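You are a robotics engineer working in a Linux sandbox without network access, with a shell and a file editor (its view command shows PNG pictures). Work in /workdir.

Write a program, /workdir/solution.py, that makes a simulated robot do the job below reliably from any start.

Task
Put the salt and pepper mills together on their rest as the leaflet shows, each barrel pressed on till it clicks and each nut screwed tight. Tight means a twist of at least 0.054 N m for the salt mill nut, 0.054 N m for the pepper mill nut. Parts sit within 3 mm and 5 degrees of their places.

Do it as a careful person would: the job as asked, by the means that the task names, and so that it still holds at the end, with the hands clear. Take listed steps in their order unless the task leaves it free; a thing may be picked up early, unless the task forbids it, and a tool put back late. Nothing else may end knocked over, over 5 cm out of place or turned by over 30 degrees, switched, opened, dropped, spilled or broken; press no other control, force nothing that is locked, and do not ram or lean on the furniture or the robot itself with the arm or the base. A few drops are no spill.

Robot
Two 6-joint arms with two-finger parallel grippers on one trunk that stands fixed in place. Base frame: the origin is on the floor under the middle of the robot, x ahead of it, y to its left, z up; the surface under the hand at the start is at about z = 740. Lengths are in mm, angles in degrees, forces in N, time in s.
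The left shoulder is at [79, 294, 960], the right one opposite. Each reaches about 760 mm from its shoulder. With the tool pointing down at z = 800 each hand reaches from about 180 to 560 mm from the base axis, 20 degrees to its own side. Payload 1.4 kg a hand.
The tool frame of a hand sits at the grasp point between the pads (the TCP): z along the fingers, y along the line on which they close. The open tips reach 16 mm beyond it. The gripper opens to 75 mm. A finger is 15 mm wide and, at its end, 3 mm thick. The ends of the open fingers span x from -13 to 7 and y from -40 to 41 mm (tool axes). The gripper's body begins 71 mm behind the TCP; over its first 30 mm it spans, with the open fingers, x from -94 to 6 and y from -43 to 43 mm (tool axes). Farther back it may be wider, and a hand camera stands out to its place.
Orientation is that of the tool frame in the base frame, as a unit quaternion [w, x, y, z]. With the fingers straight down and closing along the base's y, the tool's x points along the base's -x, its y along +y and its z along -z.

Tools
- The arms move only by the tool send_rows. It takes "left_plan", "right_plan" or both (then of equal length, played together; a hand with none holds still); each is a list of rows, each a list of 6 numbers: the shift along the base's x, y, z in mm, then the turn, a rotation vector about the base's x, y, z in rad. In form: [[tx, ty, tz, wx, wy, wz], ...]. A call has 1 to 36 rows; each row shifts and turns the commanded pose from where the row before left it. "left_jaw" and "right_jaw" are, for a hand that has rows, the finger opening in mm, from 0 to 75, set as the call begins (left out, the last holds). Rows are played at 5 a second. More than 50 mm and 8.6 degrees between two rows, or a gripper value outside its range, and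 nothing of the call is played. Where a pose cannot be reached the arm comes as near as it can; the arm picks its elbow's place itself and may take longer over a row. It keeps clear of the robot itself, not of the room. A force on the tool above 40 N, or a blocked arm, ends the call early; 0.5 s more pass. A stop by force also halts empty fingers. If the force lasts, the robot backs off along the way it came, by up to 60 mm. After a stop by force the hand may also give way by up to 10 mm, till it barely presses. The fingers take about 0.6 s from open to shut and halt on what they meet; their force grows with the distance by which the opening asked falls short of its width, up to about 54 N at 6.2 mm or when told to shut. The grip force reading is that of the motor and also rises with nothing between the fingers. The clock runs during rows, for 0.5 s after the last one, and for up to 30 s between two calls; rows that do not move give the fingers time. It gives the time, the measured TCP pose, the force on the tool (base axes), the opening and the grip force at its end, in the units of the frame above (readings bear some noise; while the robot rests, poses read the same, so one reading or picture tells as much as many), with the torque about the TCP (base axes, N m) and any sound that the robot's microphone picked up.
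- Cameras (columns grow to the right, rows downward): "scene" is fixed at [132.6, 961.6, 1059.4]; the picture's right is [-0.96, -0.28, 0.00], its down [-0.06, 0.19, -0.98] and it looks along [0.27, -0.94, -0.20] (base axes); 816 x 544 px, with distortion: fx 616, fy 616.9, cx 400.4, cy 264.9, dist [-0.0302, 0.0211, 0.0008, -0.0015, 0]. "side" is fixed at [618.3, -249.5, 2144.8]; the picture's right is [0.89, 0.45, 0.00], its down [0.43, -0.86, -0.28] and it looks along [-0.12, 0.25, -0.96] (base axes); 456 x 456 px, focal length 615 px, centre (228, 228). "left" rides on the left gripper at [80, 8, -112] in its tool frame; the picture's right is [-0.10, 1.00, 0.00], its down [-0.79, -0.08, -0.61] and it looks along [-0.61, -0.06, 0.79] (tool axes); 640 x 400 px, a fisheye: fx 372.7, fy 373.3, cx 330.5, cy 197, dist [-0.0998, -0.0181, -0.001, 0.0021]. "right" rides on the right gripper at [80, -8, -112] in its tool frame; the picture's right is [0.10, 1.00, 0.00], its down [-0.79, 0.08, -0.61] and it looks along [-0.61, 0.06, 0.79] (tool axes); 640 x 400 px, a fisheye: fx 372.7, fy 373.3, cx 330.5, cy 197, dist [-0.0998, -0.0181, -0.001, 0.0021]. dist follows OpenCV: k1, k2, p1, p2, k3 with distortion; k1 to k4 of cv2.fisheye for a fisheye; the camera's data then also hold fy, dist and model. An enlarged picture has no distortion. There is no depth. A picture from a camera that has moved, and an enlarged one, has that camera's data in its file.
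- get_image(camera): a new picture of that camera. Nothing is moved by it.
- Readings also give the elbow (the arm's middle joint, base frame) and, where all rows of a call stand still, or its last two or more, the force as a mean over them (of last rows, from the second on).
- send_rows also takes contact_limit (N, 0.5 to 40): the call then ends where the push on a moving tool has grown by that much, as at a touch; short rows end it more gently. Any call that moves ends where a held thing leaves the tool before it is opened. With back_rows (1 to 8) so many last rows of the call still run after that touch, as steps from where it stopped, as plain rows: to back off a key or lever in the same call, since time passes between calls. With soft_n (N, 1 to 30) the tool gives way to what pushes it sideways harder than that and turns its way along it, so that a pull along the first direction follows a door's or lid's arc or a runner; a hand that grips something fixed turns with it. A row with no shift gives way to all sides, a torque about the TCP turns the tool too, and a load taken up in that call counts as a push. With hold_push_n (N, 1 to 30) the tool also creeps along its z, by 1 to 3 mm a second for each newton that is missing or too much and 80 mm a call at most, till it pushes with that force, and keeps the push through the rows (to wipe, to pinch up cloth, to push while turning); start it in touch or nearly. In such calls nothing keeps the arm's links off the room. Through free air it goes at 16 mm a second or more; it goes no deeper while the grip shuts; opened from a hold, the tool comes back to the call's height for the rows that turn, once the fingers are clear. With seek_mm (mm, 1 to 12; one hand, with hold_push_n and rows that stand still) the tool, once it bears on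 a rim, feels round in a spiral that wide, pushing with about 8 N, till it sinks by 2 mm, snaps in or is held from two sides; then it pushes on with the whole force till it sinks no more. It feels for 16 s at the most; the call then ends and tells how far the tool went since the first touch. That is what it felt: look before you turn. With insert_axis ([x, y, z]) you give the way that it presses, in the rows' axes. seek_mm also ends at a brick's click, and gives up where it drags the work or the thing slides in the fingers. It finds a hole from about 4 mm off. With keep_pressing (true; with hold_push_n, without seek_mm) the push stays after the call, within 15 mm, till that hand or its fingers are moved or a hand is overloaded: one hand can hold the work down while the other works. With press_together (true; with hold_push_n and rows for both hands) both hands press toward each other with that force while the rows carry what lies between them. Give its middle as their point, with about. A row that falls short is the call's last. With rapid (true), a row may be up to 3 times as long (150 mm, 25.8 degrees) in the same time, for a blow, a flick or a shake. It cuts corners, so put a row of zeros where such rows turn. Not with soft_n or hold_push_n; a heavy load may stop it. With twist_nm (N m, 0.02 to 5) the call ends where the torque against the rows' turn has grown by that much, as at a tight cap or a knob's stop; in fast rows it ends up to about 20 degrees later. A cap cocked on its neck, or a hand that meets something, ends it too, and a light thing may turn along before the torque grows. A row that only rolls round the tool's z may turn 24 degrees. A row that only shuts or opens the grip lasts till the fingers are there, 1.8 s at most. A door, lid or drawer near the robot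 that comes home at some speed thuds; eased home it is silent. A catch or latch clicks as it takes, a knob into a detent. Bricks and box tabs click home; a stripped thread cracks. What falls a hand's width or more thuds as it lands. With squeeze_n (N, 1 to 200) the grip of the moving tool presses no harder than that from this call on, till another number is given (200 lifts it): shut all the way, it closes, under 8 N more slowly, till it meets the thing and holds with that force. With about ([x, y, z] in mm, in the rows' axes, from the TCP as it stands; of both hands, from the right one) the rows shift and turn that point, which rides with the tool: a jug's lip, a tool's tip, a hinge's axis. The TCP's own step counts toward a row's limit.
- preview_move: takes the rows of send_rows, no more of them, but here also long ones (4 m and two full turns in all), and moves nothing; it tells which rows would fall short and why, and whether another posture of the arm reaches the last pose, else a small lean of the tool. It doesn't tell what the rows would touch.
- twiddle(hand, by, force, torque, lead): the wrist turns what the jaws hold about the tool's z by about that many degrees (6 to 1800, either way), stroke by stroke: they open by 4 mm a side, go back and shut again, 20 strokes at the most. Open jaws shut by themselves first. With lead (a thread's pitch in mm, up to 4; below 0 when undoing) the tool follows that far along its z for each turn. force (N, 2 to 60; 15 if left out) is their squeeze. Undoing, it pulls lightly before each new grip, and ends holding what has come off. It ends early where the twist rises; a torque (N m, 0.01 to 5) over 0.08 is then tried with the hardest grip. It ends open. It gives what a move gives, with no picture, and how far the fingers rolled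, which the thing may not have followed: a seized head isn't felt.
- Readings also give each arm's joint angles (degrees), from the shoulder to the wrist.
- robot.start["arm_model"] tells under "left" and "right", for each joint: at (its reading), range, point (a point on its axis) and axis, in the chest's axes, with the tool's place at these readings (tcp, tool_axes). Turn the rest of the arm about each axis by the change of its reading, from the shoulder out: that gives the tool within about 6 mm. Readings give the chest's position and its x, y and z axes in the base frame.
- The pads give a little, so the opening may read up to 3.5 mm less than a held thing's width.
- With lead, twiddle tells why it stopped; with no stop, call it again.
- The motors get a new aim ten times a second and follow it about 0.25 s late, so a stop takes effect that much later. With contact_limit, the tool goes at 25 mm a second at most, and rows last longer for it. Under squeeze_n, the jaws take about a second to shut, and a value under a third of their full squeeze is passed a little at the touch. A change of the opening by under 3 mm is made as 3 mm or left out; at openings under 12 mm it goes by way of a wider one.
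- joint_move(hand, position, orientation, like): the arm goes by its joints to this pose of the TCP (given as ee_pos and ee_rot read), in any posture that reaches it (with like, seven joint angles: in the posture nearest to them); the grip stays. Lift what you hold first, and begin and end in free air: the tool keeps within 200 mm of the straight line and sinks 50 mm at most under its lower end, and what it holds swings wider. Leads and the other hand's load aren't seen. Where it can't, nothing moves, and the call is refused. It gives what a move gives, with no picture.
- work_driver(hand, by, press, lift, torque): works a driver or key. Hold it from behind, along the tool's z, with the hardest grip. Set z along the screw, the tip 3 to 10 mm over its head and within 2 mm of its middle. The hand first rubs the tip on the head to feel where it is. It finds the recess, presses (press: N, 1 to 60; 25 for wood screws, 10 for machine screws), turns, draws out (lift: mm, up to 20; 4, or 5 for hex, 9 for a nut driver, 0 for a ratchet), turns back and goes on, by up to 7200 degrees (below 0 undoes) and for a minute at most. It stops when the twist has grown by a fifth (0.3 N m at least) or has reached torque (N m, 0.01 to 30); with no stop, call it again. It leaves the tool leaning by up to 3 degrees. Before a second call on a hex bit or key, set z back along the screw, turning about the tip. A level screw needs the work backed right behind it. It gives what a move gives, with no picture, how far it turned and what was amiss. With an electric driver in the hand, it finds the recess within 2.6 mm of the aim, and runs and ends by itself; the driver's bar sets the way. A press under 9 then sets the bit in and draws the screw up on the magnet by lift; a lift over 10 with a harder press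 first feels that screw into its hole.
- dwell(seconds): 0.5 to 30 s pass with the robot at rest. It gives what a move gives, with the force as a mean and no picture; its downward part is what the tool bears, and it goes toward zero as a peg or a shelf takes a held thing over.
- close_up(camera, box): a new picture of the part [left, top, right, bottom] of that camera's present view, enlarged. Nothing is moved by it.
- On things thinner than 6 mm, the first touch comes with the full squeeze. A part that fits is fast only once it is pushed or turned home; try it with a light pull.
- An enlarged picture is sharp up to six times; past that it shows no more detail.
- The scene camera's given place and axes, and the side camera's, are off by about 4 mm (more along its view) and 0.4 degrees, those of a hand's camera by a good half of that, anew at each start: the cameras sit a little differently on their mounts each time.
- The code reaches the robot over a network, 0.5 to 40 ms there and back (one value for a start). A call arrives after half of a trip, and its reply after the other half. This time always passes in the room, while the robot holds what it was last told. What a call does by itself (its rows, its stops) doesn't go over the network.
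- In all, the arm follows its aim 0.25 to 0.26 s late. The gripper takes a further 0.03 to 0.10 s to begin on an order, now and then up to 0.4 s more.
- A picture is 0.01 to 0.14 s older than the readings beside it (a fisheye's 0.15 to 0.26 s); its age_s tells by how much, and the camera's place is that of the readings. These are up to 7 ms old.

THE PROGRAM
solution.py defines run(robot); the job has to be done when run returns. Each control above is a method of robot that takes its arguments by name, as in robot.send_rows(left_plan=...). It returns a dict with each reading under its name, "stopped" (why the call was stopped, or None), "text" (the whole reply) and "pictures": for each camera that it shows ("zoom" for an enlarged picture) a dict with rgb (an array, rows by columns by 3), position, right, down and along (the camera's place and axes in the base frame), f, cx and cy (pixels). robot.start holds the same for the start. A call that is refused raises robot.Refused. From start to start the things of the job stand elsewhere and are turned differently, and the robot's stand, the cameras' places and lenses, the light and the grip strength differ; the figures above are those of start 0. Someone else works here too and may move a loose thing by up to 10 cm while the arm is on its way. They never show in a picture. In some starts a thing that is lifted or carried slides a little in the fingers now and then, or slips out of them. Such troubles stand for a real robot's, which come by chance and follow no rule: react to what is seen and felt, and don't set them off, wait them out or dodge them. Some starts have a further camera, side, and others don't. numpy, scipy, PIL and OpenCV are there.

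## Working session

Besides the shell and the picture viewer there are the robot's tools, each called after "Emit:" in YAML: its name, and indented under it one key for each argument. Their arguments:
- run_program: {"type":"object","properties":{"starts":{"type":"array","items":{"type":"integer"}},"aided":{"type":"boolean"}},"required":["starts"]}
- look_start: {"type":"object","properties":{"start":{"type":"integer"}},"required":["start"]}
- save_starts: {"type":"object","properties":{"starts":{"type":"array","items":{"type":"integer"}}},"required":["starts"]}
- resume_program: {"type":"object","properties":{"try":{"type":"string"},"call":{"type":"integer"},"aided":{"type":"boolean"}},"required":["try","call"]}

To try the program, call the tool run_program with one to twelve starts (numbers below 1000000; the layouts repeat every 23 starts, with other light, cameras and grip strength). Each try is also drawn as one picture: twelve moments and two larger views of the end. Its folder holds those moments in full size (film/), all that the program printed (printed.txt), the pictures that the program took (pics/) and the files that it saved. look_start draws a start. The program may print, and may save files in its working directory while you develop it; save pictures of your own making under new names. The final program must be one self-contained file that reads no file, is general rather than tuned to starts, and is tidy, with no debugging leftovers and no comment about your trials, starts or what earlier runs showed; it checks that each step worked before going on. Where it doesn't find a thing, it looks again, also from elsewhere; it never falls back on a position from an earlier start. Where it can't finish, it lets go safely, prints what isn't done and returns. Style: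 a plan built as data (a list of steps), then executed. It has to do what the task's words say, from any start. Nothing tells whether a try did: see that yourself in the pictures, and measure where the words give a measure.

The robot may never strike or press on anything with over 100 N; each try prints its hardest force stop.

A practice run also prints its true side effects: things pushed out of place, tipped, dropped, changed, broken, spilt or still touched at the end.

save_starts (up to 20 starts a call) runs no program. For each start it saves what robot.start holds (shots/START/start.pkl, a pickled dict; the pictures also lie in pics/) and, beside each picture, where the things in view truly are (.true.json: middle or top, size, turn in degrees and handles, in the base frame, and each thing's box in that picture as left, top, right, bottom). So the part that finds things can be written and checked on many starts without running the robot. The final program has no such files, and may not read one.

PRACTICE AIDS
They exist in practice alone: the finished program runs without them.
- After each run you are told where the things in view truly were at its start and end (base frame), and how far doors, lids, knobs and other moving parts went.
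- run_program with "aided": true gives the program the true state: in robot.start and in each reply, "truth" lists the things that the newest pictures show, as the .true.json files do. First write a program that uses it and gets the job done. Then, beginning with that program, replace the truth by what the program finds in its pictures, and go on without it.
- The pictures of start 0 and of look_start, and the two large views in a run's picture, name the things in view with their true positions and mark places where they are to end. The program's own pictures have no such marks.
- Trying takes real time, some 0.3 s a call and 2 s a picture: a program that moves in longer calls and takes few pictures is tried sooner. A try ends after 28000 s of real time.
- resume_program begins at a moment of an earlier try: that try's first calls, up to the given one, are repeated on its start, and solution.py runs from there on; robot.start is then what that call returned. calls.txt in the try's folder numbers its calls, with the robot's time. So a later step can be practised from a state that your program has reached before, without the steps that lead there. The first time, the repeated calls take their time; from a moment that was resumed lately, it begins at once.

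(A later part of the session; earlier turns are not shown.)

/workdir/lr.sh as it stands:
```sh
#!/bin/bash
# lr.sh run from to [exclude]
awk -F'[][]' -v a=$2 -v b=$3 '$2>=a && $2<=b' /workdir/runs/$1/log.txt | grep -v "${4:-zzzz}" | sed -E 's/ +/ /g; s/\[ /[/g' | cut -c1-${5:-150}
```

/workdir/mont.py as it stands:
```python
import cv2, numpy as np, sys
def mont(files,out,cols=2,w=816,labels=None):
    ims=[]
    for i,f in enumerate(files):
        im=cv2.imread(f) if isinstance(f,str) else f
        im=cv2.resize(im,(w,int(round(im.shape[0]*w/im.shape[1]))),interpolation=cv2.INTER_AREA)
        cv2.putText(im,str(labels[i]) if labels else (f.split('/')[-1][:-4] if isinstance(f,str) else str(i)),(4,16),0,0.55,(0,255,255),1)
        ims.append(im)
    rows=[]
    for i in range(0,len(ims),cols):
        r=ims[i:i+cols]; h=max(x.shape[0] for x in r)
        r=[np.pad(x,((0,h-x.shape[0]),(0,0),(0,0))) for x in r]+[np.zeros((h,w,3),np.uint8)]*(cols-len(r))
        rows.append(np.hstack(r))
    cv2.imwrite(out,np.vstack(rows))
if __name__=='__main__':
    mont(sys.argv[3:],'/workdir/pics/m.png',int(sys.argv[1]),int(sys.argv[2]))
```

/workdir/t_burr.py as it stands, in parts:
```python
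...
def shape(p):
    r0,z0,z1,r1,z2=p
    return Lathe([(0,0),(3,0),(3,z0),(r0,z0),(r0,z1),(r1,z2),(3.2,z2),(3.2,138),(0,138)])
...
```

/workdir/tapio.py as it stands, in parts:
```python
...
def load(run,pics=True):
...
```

```bash
cd /workdir; f="see rest\|key \|lower"; ./lr.sh 021_start13 287 396 "$f" 190 | head -50;  python3 mont.py 5 380 runs/021_start13/v/{125,126,127,128,129}.jpg runs/021_start18/v/{077,078,079,080,081}.jpg; grep "=====" runs/021_start13/log.txt; ./lr.sh 021_start18 195 213 "see rest"
```

```text
[291] v126 r see shaft 0.69 s5 n166 d[0.4 0.1 -0.7 -0.4 0.1] 
[291] place 0.3431073099004484 True [495.1 -127.7 756.4]
[293] v127 r see shaft 0.70 s5 n140 d[-0.7 0. 0.6 -0.3 -0.1] 
[293] v127 r see foot 0.69 s2 n428 d[-0.6 -1.3 -0.5 -0.1 -0.3] MOVED
[293] line_up miss [0.6 -1.5 13.5] turn [0.4 0.1 0.1]
[309] wiggle 7.7 -> 2.5 [-1.6 -0.2 -1.1]
[312] met -1.6412091961972237
[316] v128 r see shaft 0.71 s4 n387 d[0.1 0.9 0.2 0.2 -0.4] 
[316] SEATED pepper shaft [0.6 -0.6 -0.4] tilt 0.6 TRUE foot(498.0,-132.0,767.0 y10.0 t0) shaft(498.0,-132.0,829.0 y-123.0 t0)
[316] ===== 8 fit the pepper mill's ring clock 536 real 675 cpu 107
[316] PLAN ring at [468.7 -453.8 751. ] right pitch 54 bearing 350 pick 2.5 total 4.8
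[318] v129 r see ring 0.76 s3 n162 d[-0.8 1.7 -0.7 0.3 0.4] 
[320] v130 r see ring 0.77 s1 n155 d[-0.6 -0.2 0.1 -0.1 0.2] 
[324] grip ring 33.1 force [-0.6 0.1 0.3] pads on part [0.3 -0.6 20.4]
[326] v131 r see ring 0.84 s4 n91 d[-0.5 -0.3 -0.1 -0.4 1.4] 
[326] place 1.6198053038309705 True [495.1 -127.7 773.5]
[328] v132 r see ring 0.77 s3 n113 d[-0.3 0. 0.2 0.5 -0.5] 
[328] v132 r see shaft 0.63 s5 n132 d[-1.2 -0.5 -0.8 -0. 0.2] 
[328] line_up miss [-2.2 0.2 3. ] turn [-0. 1. 0.8]
[330] v133 r see ring 0.70 s2 n88 d[-0.4 -0. 0.2 0.3 -0.5] 
[330] v133 r see foot 0.71 s2 n304 d[0.1 0.4 0.1 0.2 -0. ] 
[330] line_up miss [-2.3 0.9 0.7] turn [-0.2 0.5 0.2]
[339] wiggle 9.5 -> 9.0 [-3.3 -0.5 2.9]
[340] wiggle 9.5 -> -0.0 [0.7 0.9 -0.6]
[343] met -1.0777930930873936
[347] v134 r see ring 0.84 s2 n95 d[0.9 0.2 0.2 -0.1 -0.1] 
[347] SEATED pepper ring [-0.4 0.6 0.1] tilt 0.4 TRUE foot(500.0,-132.0,767.0 y8.0 t0) shaft(500.0,-132.0,829.0 y-125.0 t0) ring(500.0,-132.0,780.0 y10.0 t0)
[347] ===== 10 fit the pepper mill's sleeve clock 587 real 726 cpu 109
[347] PLAN sleeve at [522.2 105.4 751.3] left pitch 51 bearing 350 pick 1.4 total 2.3
[350] v135 l see sleeve 0.90 s15 n207 d[0.9 -1.6 -3.1 0.2 -0. ] 
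[352] v136 l see sleeve 0.85 s5 n181 d[1.4 -0.7 -1. 0.2 -0.6] 
[360] grip sleeve 13.4 force [-0. 0. 0.] pads on part [-0.2 0.4 13.8]
[362] v137 l see sleeve 0.92 s3 n80 d[1.5 -0.4 -0.6 0.3 -0. ] 
[362] place 0.8587966465002478 True [495.2 -127.6 793.7]
[364] v138 l see sleeve 0.77 s1 n84 d[0.9 -0.9 -0.2 -0.2 -0. ] 
[364] v138 l see shaft 0.65 s6 n139 d[1.2 -1.1 -5.1 1.8 2.5] MOVED
[364] line_up miss [-7.4 9.6 6.8] turn [0.2 0.1 0.4]
[366] v139 l see sleeve 0.83 s1 n82 d[0.8 -0.7 -0.1 -0.1 -0. ] 
[366] v139 l see shaft 0.63 s2 n125 d[0.9 -0.1 0.1 -0.2 -0.2] 
[366] line_up miss [2. -0.3 2. ] turn [-0.1 -0.2 0.4]
[390] met 10.15956418193116
[394] v140 l see sleeve 0.33 s15 n155 d[1.8 0.5 12.3 -0.4 -0.1] MOVED
[395] v141 l see sleeve 0.46 s11 n123 d[-2.9 -3.2 27.6 3.1 1.3] MOVED
[395] TROUBLE the sleeve is not where it should be
[0] ===== 0 find the rest clock 0 real 0 cpu 1
[8] ===== 1 calibrate the arms clock 10 real 10 cpu 2
[23] ===== 2 find the parts clock 32 real 32 cpu 3
[216] ===== 4 fit the pepper mill's foot clock 417 real 552 cpu 102
[252] ===== 6 fit the pepper mill's shaft clock 461 real 598 cpu 104
[316] ===== 8 fit the pepper mill's ring clock 536 real 675 cpu 107
[347] ===== 10 fit the pepper mill's sleeve clock 587 real 726 cpu 109
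[196] v77 r see sleeve 0.87 s1 n87 d[-0.3 -0.4 -0. -0.5 0.2] 
[196] v77 r see shaft 0.75 s7 n136 d[0.4 1.5 -3.2 -1. 1.1] MOVED
[196] line_up miss [-0.9 -2.9 4.8] turn [-0.1 0.3 -1.1]
[198] v78 r see sleeve 0.88 s1 n92 d[-0.2 -0.3 -0. -0.3 0.5] 
[198] v78 r see shaft 0.74 s8 n140 d[0.4 1. -0.9 -0.3 0.4] 
[198] line_up miss [-1.8 -1. 1.2] turn [-0.1 0.1 0.1]
[199] lower 141.7 miss [-0.9 0.6 0. ] F [0.6 0. -0.5]
[200] lower 136.7 miss [-0.9 0.4 -0.3] F [0.7 0.7 0.2]
[201] lower 131.7 miss [-1. 0.3 0.2] F [0.1 0. 0.7]
[202] lower 129.2 miss [0.4 -0.5 -0.6] F [-0.3 0. -0.1]
[203] lower 126.7 miss [0.8 -0.6 -0.3] F [-0.3 -0.7 1.2]
[204] lower 124.2 miss [0.6 -0.5 -0.3] F [0.5 0. 0.3]
[205] lower 121.7 miss [0.9 0.9 1.3] F [0.3 0.4 0.9]
[206] lower 119.2 miss [1.9 2.2 3.7] F [0. -0.2 2.1]
[207] lower 116.7 miss [3.5 3.9 6.2] F [0.5 0. 0.9]
[208] lower 114.2 miss [4.6 5.2 8.9] F [-0.5 -0.1 2.1]
[209] lower 111.7 miss [5.9 6.8 11.3] F [0.3 0.2 3.2]
[210] lower 109.2 miss [7.2 8.3 13.5] F [-1.7 -0.6 2.7]
[211] lower 106.7 miss [9. 9.8 15.9] F [1.3 0.1 2.7]
[212] lower 104.2 miss [10.2 11.1 18.3] F [0.6 0.5 3.5]
[213] lower 101.7 miss [11.2 12.5 20.6] F [-0.1 -1.1 4.2]
```

View /workdir/pics/m.png

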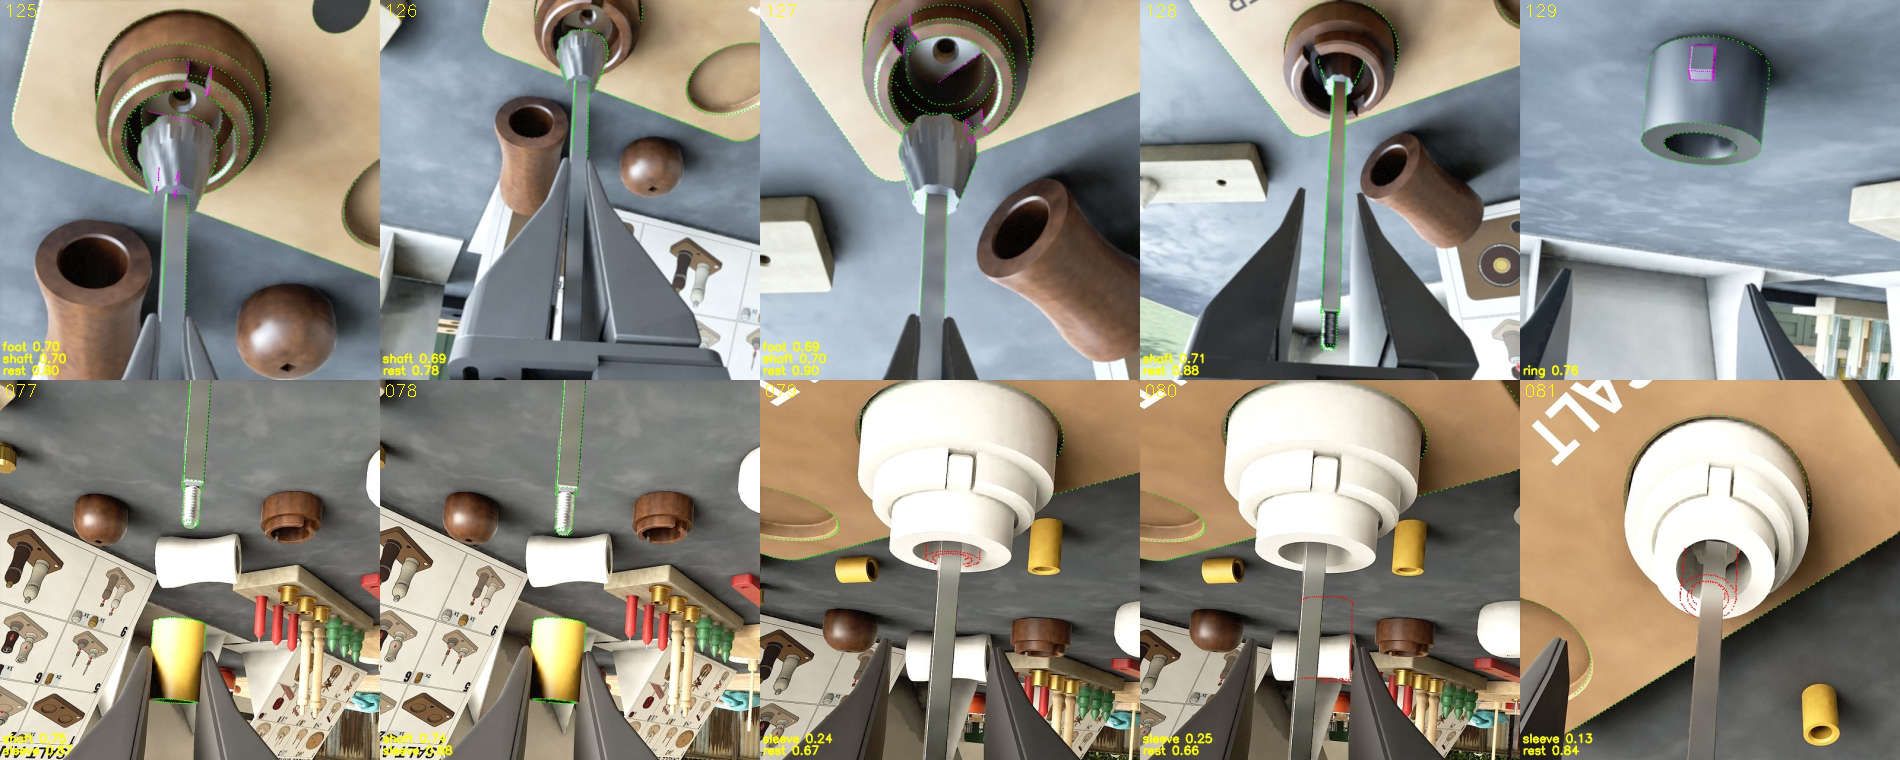

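```bash
cd /workdir; f="see rest"; ./lr.sh 021_start19 306 347 "$f" 190 | head -48; python3 - <<'E'
import pickle,numpy as np
np.set_printoptions(precision=2,suppress=True)
for st in list(range(0,12))+[23,24]:
    s=pickle.load(open(f'/workdir/shots/{st}/start.pkl','rb'))['pictures']; p=s['scene']; print(st,np.round(p['position']),p['along'],round(p['f']),p['rgb'].shape[:2], np.round(s['side']['position']) if 'side' in s else '')
E
```

```text
[306] lower -14.8 miss [13.7 -3.1 16.7] F [-0.7 0. 2.9]
[307] lower -17.3 miss [15.6 -3.4 18.7] F [-0.2 0.7 3.7]
[307] met 1.4018737848422234
[311] v135 l see shaft 0.50 s1 n374 d[0.1 0.1 -0.1 0.4 0.2] 
[311] SEATED salt shaft [-0. -0.3 0.1] tilt 0.3 TRUE foot(545.0,193.0,767.0 y169.0 t0) shaft(565.0,189.0,828.0 y-98.0 t16)
[311] ===== 7 fit the salt mill's ring clock 468 real 613 cpu 119
[311] PLAN ring at [364. 230.2 751. ] left pitch 54 bearing 180 pick 1.7 total 4.2
[313] v136 l see ring 0.82 s8 n163 d[-0.7 -0.3 -0.5 -0. -0.4] 
[313] key 178.0 now 178.0 peak 37 next 16 world 178.0
[315] v137 l see ring 0.80 s5 n159 d[-0.3 -0.3 -0.2 0. -0.3] 
[315] key 177.5 now 177.5 peak 33 next 18 world 177.5
[319] grip ring 32.7 force [-0.3 0.2 -0.2] pads on part [2.3 -1. 22.7]
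[321] v138 l see ring 0.76 s1 n109 d[0.2 -0. -0.3 0.2 -0.1] 
[321] key 177.5 now 177.0 peak 37 next 20 world 177.4
[321] place 2.602499914091819 True [539.9 202. 773.3]
[323] v139 l see ring 0.72 s4 n110 d[0.5 -0.2 -0.2 0.3 0.8] 
[323] key 177.5 now 177.5 peak 30 next 14 world 169.5
[323] v139 l see shaft 0.45 s2 n84 d[0.1 -2.6 -0.4 -1. 0.4] 
[323] line_up miss [-4.5 -6.1 6. ] turn [0.5 0.7 0. ]
[325] v140 l see ring 0.73 s2 n109 d[0.2 -0.1 -0.1 0.3 0.5] 
[325] key 177.5 now 177.5 peak 30 next 13 world 169.2
[325] v140 l see shaft 0.57 s9 n117 d[0.4 0.6 -4.7 0.9 4.9] MOVED
[325] line_up miss [-15. -0.1 1.7] turn [0.2 0.4 -0.2]
[327] v141 l see ring 0.76 s1 n114 d[0.3 -0.1 -0.1 0.3 0.4] 
[327] key 177.5 now 177.5 peak 29 next 13 world 169.4
[327] v141 l see shaft 0.61 s6 n105 d[0.6 -0.1 -1.3 -0.1 0.2] 
[327] line_up miss [-2.7 -0.3 -2.3] turn [0. 0.5 -0.1]
[330] v142 l see ring 0.70 s1 n111 d[0.3 -0.1 -0.1 0.1 0.2] 
[330] key 177.5 now 177.5 peak 31 next 19 world 169.6
[330] v142 l see foot 0.72 s3 n308 d[0.3 0.1 0.2 -0.2 -0.2] 
[330] key 101.5 now 101.0 peak 43 next 9 world 169.5
[330] line_up miss [1.6 1.5 0.6] turn [-0.2 0.1 0.1]
[331] lower 23.2 miss [1.5 1. 0.7] F [0.5 -0.1 -0.1]
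[332] lower 18.2 miss [-0.1 0.5 0.7] F [-0.6 -0.3 0.1]
[333] lower 15.7 miss [0.4 -0. 1.3] F [-0.7 1. 0.3]
[334] lower 13.2 miss [0.9 -0.6 2.5] F [-0.3 -0.1 1.3]
[335] lower 10.7 miss [1.7 -0.9 4.6] F [-1.2 0.7 1.4]
[336] lower 10.7 miss [1.7 -1.3 4.5] F [-1.6 0.6 0.6]
[337] lower 10.7 miss [1.6 -1.6 4.6] F [-0.8 -0.1 0.9]
[338] lower 10.7 miss [1.4 -0.8 4.3] F [-0.1 0.2 0.8]
[339] lower 10.7 miss [1.1 -0.3 4.4] F [0.7 0.1 -0.4]
[340] lower 8.2 miss [0.5 -0.3 5.9] F [0.5 -0.4 1.3]
[341] lower 5.7 miss [0.5 -0.2 8.4] F [-0.2 -0.3 1.9]
[342] lower 3.2 miss [0.7 -0.2 11.1] F [-1.7 0.3 1. ]
[343] lower 0.7 miss [1.2 0. 13.3] F [-3.2 0.8 3.6]
[344] lower -1.8 miss [1.3 0.2 15.5] F [-2.9 0.4 4.7]
[345] wiggle 13.8 -> 14.4 [0.3 -0.3 0.1]
[346] wiggle 13.8 -> 14.1 [0.1 0.3 0.1]
0 [ 133.  962. 1059.] [ 0.27 -0.94 -0.2 ] 616 (544, 816) [ 618. -250. 2145.]
1 [ 284.  909. 1260.] [ 0.24 -0.85 -0.47] 633 (544, 816) [ 113. -428. 2134.]
2 [ 188.  878. 1062.] [ 0.32 -0.92 -0.23] 712 (544, 816) [ 636.  113. 2159.]
3 [  84.  879. 1066.] [ 0.43 -0.88 -0.21] 712 (544, 816) [ 249. -100. 1805.]
4 [ 305.  751. 1264.] [ 0.14 -0.87 -0.47] 690 (544, 816) [ 672.  248. 2105.]
5 [ 285.  932. 1156.] [ 0.2  -0.91 -0.35] 664 (544, 816) [ 256. -201. 1775.]
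6 [ 125.  793. 1098.] [ 0.44 -0.86 -0.28] 710 (544, 816) [ 519.  216. 2140.]
7 [  32.  904. 1076.] [ 0.34 -0.92 -0.2 ] 649 (544, 816) [ 143.   50. 1865.]
8 [  98.  957. 1205.] [ 0.4  -0.82 -0.42] 712 (544, 816) [ 194. -128. 1799.]
9 [ 152.  958. 1091.] [ 0.37 -0.89 -0.25] 712 (544, 816) [ 606.   78. 1817.]
10 [1019. -717. 1294.] [-0.63  0.58 -0.52] 598 (544, 816) [ 131. -286. 1776.]
11 [ 323.  856. 1178.] [ 0.19 -0.89 -0.41] 712 (544, 816) [ 273.  254. 1782.]
23 [  87.  904. 1069.] [ 0.34 -0.91 -0.22] 588 (544, 816) [ 426. -389. 1811.]
24 [ 273.  936. 1243.] [ 0.25 -0.86 -0.44] 658 (544, 816) [ 314.  383. 1786.]
```

```bash
cd /workdir; wc -l m/*.py
```

```text
   196 m/a_geometry.py
   283 m/b_shapes.py
   234 m/c_vision.py
   178 m/d_belief.py
   136 m/e_arm.py
   270 m/f_scene.py
   328 m/g_planner.py
   568 m/h_job.py
  2193 total
```

```bash
cd /workdir; cat m/e_arm.py
```

```text
from d_belief import *


# ---------------------------------------------------------------- one arm: its moves and its pictures

GRIP_POINT = np.array([-1.0, 0, 8])
WIDE_BOX = [180, 0, 480, 300]


def parking(side):
    return shift(250, -370 * SIDES[side], 990) @ tool_turn(0, 0)


def paced(side, corners, pace):
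    """Rows of joint angles along a path through the corners; they start and end gently."""
    dense = np.concatenate([np.linspace(a, b, 12, endpoint=False) for a, b in itertools.pairwise(corners)] + [corners[-1:]])
    T = forward(side, dense)
    moves = np.linalg.norm(np.diff(T[:, :3, 3], axis=0), axis=1)
    turns = Rotation.from_matrix(T[1:, :3, :3] @ np.swapaxes(T[:-1, :3, :3], 1, 2)).magnitude()
    along = np.r_[0, np.cumsum(np.maximum(moves, 330 * np.maximum(turns, np.abs(np.diff(dense, axis=0)).max(1))) + 1e-6)]
    count = int(along[-1] / pace) + 3
    speeds = np.minimum(np.minimum(np.arange(1, count + 1), np.arange(count, 0, -1) - 0.4), 3)
    marks = np.cumsum(speeds) / speeds.sum() * along[-1]
    return np.array([np.interp(marks, along, joint) for joint in dense.T]).T


class Arm:
    """An arm is sent to its aim (joint angles) plus a trim, which makes up for its sag and friction.

    Its station is the pose in which it waits while the other arm works.
    """

    def __init__(self, robot, belief, side):
        self.robot, self.side, self.reply = robot, side, robot.start
        self.hand = Hand(belief, side, joint_readings(side, robot.start))
        self.aim, self.trim, self.sent = self.hand.q, np.zeros(6), forward(side, self.hand.q)
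        self.lens = robot.start['pictures'][side]
        mount = camera_mount(side)
        mount[:3, 3] = carry(inverse(self.sent), self.lens['position'][None])[0]
        self.camera = Frame(belief, self.hand, mount, spread(2.3, 2.3, 2.3, 0.3, 0.3, 0.3))
        self.held, self.jaw, self.clicked = None, 75.0, False
        self.station, self.stationed = parking(side), False

    @property
    def opening(self):
        return self.reply[f'{self.side}_opening']

    @property
    def wrench(self):
        force = self.reply.get(f'{self.side}_mean force', self.reply[f'{self.side}_force'])
        return np.r_[force, 1000 * np.array(self.reply[f'{self.side}_moment'])]

    def play(self, path, jaw=None, **options):
        """Plays joint angles, one row each, and takes in the readings."""
        if jaw is not None:
            self.jaw = options[f'{self.side}_jaw'] = float(np.clip(jaw, 0, 75))
        for part in np.array_split(np.array(path), (len(path) + 35) // 36):
            poses = [self.sent, *forward(self.side, part + self.trim)]
            rows = [step_between(a, b).round(6).tolist() for a, b in itertools.pairwise(poses)]
            try:
                self.reply = self.robot.send_rows(**{f'{self.side}_plan': rows}, **options)
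            except self.robot.Refused as refusal:
                raise Trouble(f'a move of the {self.side} arm was refused: {refusal}') from refusal
            self.aim, self.sent, self.station, self.stationed = part[-1], poses[-1], parking(self.side), False
            self.clicked |= 'click' in self.reply['text']
            q = joint_readings(self.side, self.reply)
            short = 'out of reach' in self.reply['text'] and np.linalg.norm((forward(self.side, q) - self.sent)[:3, 3]) > 8
            if self.reply['stopped'] or short:
                self.hand.follow([q])
                self.aim, self.sent = q - self.trim, forward(self.side, q)
                raise Trouble(f'the {self.side} arm was stopped: {self.reply["stopped"] or "out of reach"}')
            self.hand.follow(part - part[-1] + q)

    def hold(self, rows, **options):
        self.play([self.aim] * rows, **options)

    def relax(self):
        """Takes all push off the hand where it is."""
        self.move([self.hand.q], 20, still=0)

    def has(self, part):
        """Whether the fingers are as far apart as they are round this part."""
        width = PARTS[part.kind].width
        return max(width - 8, 2.5) < self.opening < width + 3

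    def rebase(self, part=0.8, wanted=None):
        """Trims by a part of the lag behind the aim, or behind the wanted angles; the next move makes up for it."""
        trim = np.clip(self.trim + part * ((self.aim if wanted is None else wanted) - self.hand.q), -2 * DEG, 2 * DEG)
        self.trim, self.aim = trim, self.aim + self.trim - trim

    def joints(self, T, push=None):
        """The joint angles to ask for so that the hand has the pose while it gives the push (a wrench)."""
        q, room = self.hand.readings_for(T)
        if room < 0:
            raise Trouble(f'a pose is beyond the reach of the {self.side} arm')
        return q if push is None else q + jacobian(self.side, q).T @ push / STIFFNESS

    def move(self, corners, pace=32, still=2, **options):
        """Goes through the corners. Pictures are a little late, so the last rows stand still."""
        self.play([*paced(self.side, np.array([self.aim, *corners]), pace), *[corners[-1]] * still], **options)

    def glide(self, T, pace=12, **options):
        """Moves the hand along a straight line."""
        start = self.hand.pose
        count = int(np.linalg.norm(T[:3, 3] - start[:3, 3]) / 15) + 1
        self.move([self.joints(between(start, T, (k + 1) / count)) for k in range(count)], pace, 1, **options)

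    def miss(self, T, point=GRIP_POINT):
        """How far a point of the hand is from where the pose would put it."""
        return (carry(self.hand.pose, point[None]) - carry(T, point[None]))[0]

    def settle(self, T, point=GRIP_POINT, tolerance=1.1):
        """Works the hand onto a pose in free air, against the friction of its joints."""
        for _ in range(5):
            if np.linalg.norm(self.miss(T, point)) < tolerance:
                return
            self.rebase()
            self.play([self.joints(T)])

    def picture(self, points=None):
        """An enlarged picture that holds the points, or a wide one. An outstretched arm is slow to come to rest."""
        if self.hand.q[2] < 36 * DEG:
            self.hold(2)
        box = WIDE_BOX
        if points is not None:
            seen = carry(inverse(self.camera.pose), points)
            flat = np.clip(seen[:, :2] / np.maximum(seen[:, 2:], 10), (-0.9, -0.6), (0.9, 0.4))
            half = max(0.55 * np.ptp(flat, axis=0).max(), 50 / max(seen[:, 2].mean(), 100), 0.15)
            middle = (flat.min(0) + flat.max(0)) / 2
            middle[1] = max(middle[1], half - 0.62)
            lens = self.lens
            K = np.array([[lens['f'], 0, lens['cx']], [0, lens['fy'], lens['cy']], [0, 0, 1]])
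            corners = cv2.fisheye.distortPoints((middle + half * grid([-1, 1], [-1, 1]))[None], K, lens['dist'])[0]
            box = [corners[:2, 0].mean(), corners[::2, 1].mean(), corners[2:, 0].mean(), corners[1::2, 1].mean()]
            box = np.clip(np.round(box), 0, [640, 400] * 2).astype(int).tolist()
        return View(self.robot.close_up(camera=self.side, box=box)['pictures']['zoom'])
```

```bash
cd /workdir; cat m/h_job.py | sed -n 1,300p
```

```text
from g_planner import *


# ---------------------------------------------------------------- the work

SURVEY = [(x, y, pitch) for y, order in ((120, 1), (370, -1))
          for x, pitch in ((280, -10), (390, 2), (470, 15), (500, 28))[::order]]
LOOK_ABOVE = 22
TOUCH = 4.2
RIM_OPENING = 38
ATTEMPTS = 10


def down(force):
    return np.array([0, 0, -force, 0, 0, 0.0])


class Mill:
    def __init__(self, name, x):
        self.name, self.recess = name, shift(x, 9.5, 13)
        self.parts, self.latched = {}, False


class Job:
    def __init__(self, robot):
        self.scene = Scene()
        self.arms = [Arm(robot, self.scene.belief, side) for side in ('right', 'left')]
        self.planner = Planner(self.scene, self.arms)
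        self.mills = {'salt': Mill('salt', -50), 'pepper': Mill('pepper', 50)}

    @property
    def rest(self):
        return self.scene.of_kind('rest')[0]

    # -- getting about

    def travel(self, arm, T, jaw=None):
        for other in self.arms:
            if other is not arm and not other.stationed and not other.held:
                self.park(other)
        self.go(arm, T, jaw)

    def go(self, arm, T, jaw=None):
        arm.move(self.planner.route(arm, T, max(arm.opening, jaw or 0)), jaw=jaw)
        arm.rebase(0.5)

    def park(self, arm):
        self.go(arm, parking(arm.side))
        arm.stationed = True

    def park_both(self):
        for arm in sorted(self.arms, key=lambda arm: -arm.hand.pose[2, 3]):
            if not arm.stationed:
                self.park(arm)

    # -- finding the things

    def sees(self, arm, thing):
        """Looks at a thing, and farther round if it is not just where it is believed to be."""
        if self.scene.look(arm, thing) != [False]:
            return True
        around = np.concatenate([thing.corners + 25 * step for step in np.r_[np.eye(3), -np.eye(3)]])
        return self.scene.look(arm, thing, frame=around, doubt=3) == [True]

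    def see(self, arm, thing):
        """Looks at a thing that has to be there. If it is gone, it or what it stands in is lost."""
        if self.sees(arm, thing):
            return
        if thing is not arm.held:
            carried_off = isinstance(thing.parent, Thing) and thing.parent.kind == 'holder' and not self.sees(arm, thing.parent)
            self.lose(thing.parent if carried_off else thing)
        raise Trouble(f'the {thing.kind} is not where it should be')

    def lose(self, thing):
        self.unseat(thing)
        self.scene.lose(thing)

    def survey_poses(self):
        return [(arm, shift(x, -y * SIDES[arm.side], 970) @ tool_turn(0, pitch * DEG)) for arm in self.arms for x, y, pitch in SURVEY]

    def view_of(self, point, distance, aside=0.0):
        """The arm and its pose that see the point best, from this far aside of straight on."""
        options = []
        for arm in self.arms:
            bearing = np.arctan2(*(point - shoulder(arm.side))[1::-1])
            cost, T = self.planner.vantage(arm, point, distance, bearing + aside, 15 * DEG)
            options.append((cost + arm.stationed, arm, T))
        return min(options, key=lambda option: option[0])[1:]

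    def views_round(self, place):
        """Views of the table that begin with the place and then spread from it."""
        place = np.r_[place[:2], TABLE]
        spots = grid([300, 480, 660], np.arange(-440, 441, 220), [TABLE])
        yield self.view_of(place, 340)
        yield self.view_of(place, 340, 50 * DEG * np.sign(place[1]))
        for aside in (0, -45 * DEG):
            for spot in sorted(spots, key=lambda spot: np.linalg.norm(spot - place)):
                yield self.view_of(spot, 360, aside * np.sign(spot[1] + 1))

    def seek(self, thing):
        """Finds a lost thing again: in the mill over which it was lost, or else on the table."""
        last = thing.centre
        for mill in self.mills.values():
            if thing.kind in PARTS and thing.kind not in mill.parts and self.on_mill(mill, last):
                self.scene.add(thing.kind, None, thing.pose, thing.doubt, thing.doubt)
                self.seat(mill, thing)
                arm, T = self.view_of(thing.centre, 200)
                self.travel(arm, T, 75)
                if self.sees(arm, thing) and max(thing.supports, default=0) > 0.5:
                    return
                self.lose(thing)
        restings = [(thing.kind, resting) for resting in thing.shape.restings]
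        for count, (arm, T) in enumerate(self.views_round(last)):
            self.travel(arm, T, 75)
            self.scene.scan(arm, restings, 0.55 if count < 17 else 0.42)
            if thing not in self.scene.lost:
                return
        raise Hopeless(f'the {thing.kind} cannot be found again')

    def find_rest(self):
        for arm in self.arms:
            self.go(arm, shift(300, -300 * SIDES[arm.side], 980) @ tool_turn(0, 0), 75)
            self.scene.see_fingers(arm)
        near_first = sorted(self.survey_poses(), key=lambda view: (abs(view[1][1, 3]), abs(view[1][0, 3] - 380) // 60))
        for arm, T in itertools.chain(near_first, self.views_round(np.array([450, 0]))):
            self.travel(arm, T)
            self.scene.scan(arm, [('rest', np.eye(4))], 0.6)
            if self.scene.of_kind('rest'):
                return True
        raise Hopeless('the rest is not found')

    def calibrate(self):
        """Each hand looks at the rest from three sides, which shows how its arm truly stands."""
        for arm in sorted(self.arms, key=lambda arm: arm.stationed):
            bearing = np.arctan2(*(self.rest.centre - shoulder(arm.side))[1::-1])
            for yaw, pitch in ((-35, 20), (0, 0), (35, 20)):
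                self.travel(arm, self.planner.vantage(arm, self.rest.centre, 330, bearing + yaw * DEG, pitch * DEG)[1])
                self.see(arm, self.rest)
            self.scene.see_fingers(arm)
        return True

    def missing(self):
        """The kinds of which too few are known beyond doubt."""
        return [kind for kind, count in COUNTS.items()
                if sum(max(thing.supports, default=0) > (kind != 'shaft') * 0.55 for thing in self.scene.of_kind(kind)) < count]

    def find_parts(self):
        for arm, T in sorted(self.survey_poses(), key=lambda view: view[0].stationed):
            self.travel(arm, T)
            self.scene.scan(arm, USUAL_RESTINGS)
        for arm, T in itertools.islice(self.views_round(np.array([450, 0])), 2, None):
            if not self.missing():
                break
            self.travel(arm, T)
            self.scene.scan(arm, [(kind, resting) for kind in self.missing() for resting in SHAPES[kind].restings])
        note('things', self)
        for kind, count in COUNTS.items():
            found = sorted(self.scene.of_kind(kind), key=lambda thing: -np.mean(thing.supports or [0]))
            if len(found) < count:
                raise Hopeless(f'a {kind} is not found')
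            self.scene.decoys += found[count:]
        self.scene.things = [thing for thing in self.scene.things if thing not in self.scene.decoys]
        self.planner.take_stock()
        return True

    def choose_part(self, mill, kind):
        """The part of this kind that belongs to the mill: the paler one is the salt mill's."""
        pair = sorted(self.scene.of_kind(kind), key=lambda thing: np.mean(thing.tones))
        free = [thing for thing in pair if all(thing is not other.parts.get(kind) for other in self.mills.values())]
        return mill.parts.get(kind) or free[-1 if mill.name == 'salt' else 0]

    # -- taking and setting down

    def take(self, arm, part, grasp):
        """Comes down on the part and grips it; False if it has to be planned anew."""
        planned = part.keyed_pose @ grasp
        self.travel(arm, shift(z=HOVER) @ planned, PARTS[part.kind].width + 16)
        self.see(arm, part)
        turn = part.key if part.kind == 'ring' else heading(inverse(part.pose) @ planned @ inverse(grasp))
        grasp = spin(2, turn) @ grasp
        change = step_between(planned, part.pose @ grasp)
        if np.linalg.norm(change[:3]) > 6 or np.linalg.norm(change[3:]) > 8 * DEG:
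            return False
        arm.glide(shift(z=14) @ part.pose @ grasp)
        arm.rebase()
        self.see(arm, part)
        arm.glide(shift(z=3) @ part.pose @ grasp, 6)
        arm.rebase()
        arm.play([arm.joints(part.pose @ grasp)])
        arm.settle(part.pose @ grasp)
        self.grip(arm, part)
        return True

    def grip(self, arm, part):
        arm.hold(6, jaw=0, squeeze_n=32)
        note('grip', arm, part)
        if not arm.has(part):
            self.lose(part)
            raise Trouble(f'the {part.kind} is not between the fingers')
        self.unseat(part)
        part.hang_on(arm.hand)
        at_pads = inverse(part.local) @ shift(*GRIP_POINT)
        part.loosen(turned(at_pads, spread(0.5, 3, 0.3, 2, 0.7, 0.7)))
        for along in (-8, 8):
            part.confine(arm.hand, (at_pads[2, 3] + along) * UP, 1, 0, 0.15)
        part.doubt = turned(at_pads, spread(2.5, 0.3, 2.5, 1, 5, 1))
        if part.kind == 'shaft' and arm.opening < 6.8:
            part.feel_key(arm.hand.pose[:3, 1])
        arm.held = part

    def lift(self, arm):
        """Raises the held part straight up, till it is clear of what it stood in or on."""
        part = arm.held
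        own, others = skins([part]), skins(thing for thing in self.scene.things if thing is not part)
        under = others[cdist(others[:, :2], np.r_[own, [part.centre]][:, :2]).min(1) < 10]
        clear = max(under[:, 2].max(initial=0) + 14, TABLE + 28)
        if own[:, 2].min() < clear:
            arm.glide(shift(z=clear - own[:, 2].min()) @ arm.hand.pose, 8)

    def let_go(self, arm):
        arm.relax()
        arm.hold(4, jaw=arm.opening + 15)
        arm.held = None

    def lower(self, arm, pose_at, entry, bottom):
        """Lowers the held part, steering it until it is at the entry; True if it meets something above the bottom.

        pose_at(height) is the part's way. It is counted in heights above the place where the part belongs.
        """
        part, pauses = arm.held, 0
        height = asked = self.height(part, pose_at)
        while height > bottom and asked > bottom - 14:
            off = np.linalg.norm((part.pose[:3, 3] - pose_at(height)[:3, 3])[:2])
            far = entry - height > 16 and asked - max(bottom, 0) > 20
            if entry + 0.5 < height < entry + 4 and off > 1.1 and pauses < 4:
                pauses += 1
            else:
                asked = max(bottom, 0) + 10 if far else asked - (2.5 if height < entry + 9 else 5)
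            if far:
                arm.glide(pose_at(asked) @ inverse(part.local), contact_limit=9)
            else:
                arm.play([arm.joints(pose_at(asked) @ inverse(part.local))])
            height = self.height(part, pose_at)
            note('lower', arm, asked, pose_at(asked) @ inverse(part.local))
            if arm.wrench[2] > TOUCH and height - asked > 2:
                return True
            if height > entry + 0.5 or far:
                arm.rebase(0.6, arm.joints(pose_at(height) @ inverse(part.local)))
        return False

    @staticmethod
    def height(part, pose_at):
        return part.pose[2, 3] - pose_at(0)[2, 3]

    def wiggle(self, arm, pose_at, radius, twist):
        """Rubs the held part round on what it has met, turning it to and fro; True if it sinks."""
        part = arm.held
        start = self.height(part, pose_at)
        for size in (0.5, 1):
            turns = np.linspace(0, 4 * np.pi, 17)[1:]
            path = [shift(*(size * radius * np.array([np.cos(a), np.sin(a)]))) @ pose_at(start - 5) @ spin(2, size * twist * np.sin(a / 2))
                    for a in turns]
            arm.play([arm.joints(T @ inverse(part.local)) for T in [*path, pose_at(start - 5)]])
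            note('wiggle', arm, start, self.height(part, pose_at))
            if self.height(part, pose_at) < start - 2:
                return True
        return False

    def set_down(self, arm, T):
        part = arm.held
        self.travel(arm, shift(z=HOVER) @ T @ inverse(part.local))
        self.sees(arm, part)
        arm.glide(shift(z=12) @ T @ inverse(part.local))
        arm.rebase()
        self.lower(arm, lambda height: shift(z=height) @ T, 5, -1)
        self.let_go(arm)
        T = self.scene.laid(part.kind, part.pose)
        part.reset(None, T, lying(T, 2, 2))
        part.doubt = lying(T, 8, 6)
        arm.glide(shift(z=HOVER) @ arm.hand.pose)
        self.see(arm, part)

    def put_aside(self, arm):
        """Sets the held part down at the free place that is easiest to reach."""
        stops = [stop._replace(onward=np.zeros(len(TURNS))) for stop in self.planner.free_places(arm.held)]
        self.set_down(arm, min((self.planner.best_turn(arm, stop) for stop in stops), key=lambda option: option[0])[2])

    # -- building the mills

    def seat_pose(self, mill, kind):
        """Where the part belongs, turned as its key asks."""
        guide = {'ring': 'foot', 'head': 'shaft'}.get(kind)
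        T = self.rest.pose @ mill.recess @ shift(z=PARTS[kind].seat)
        return shift(*T[:3, 3]) @ spin(2, heading(mill.parts[guide].keyed_pose) if guide else 0.0)

    def on_mill(self, mill, point):
        return np.linalg.norm((point - self.seat_pose(mill, 'foot')[:3, 3])[:2]) < 40

    def standing(self, mill):
        return [self.rest, *mill.parts.values()]
```

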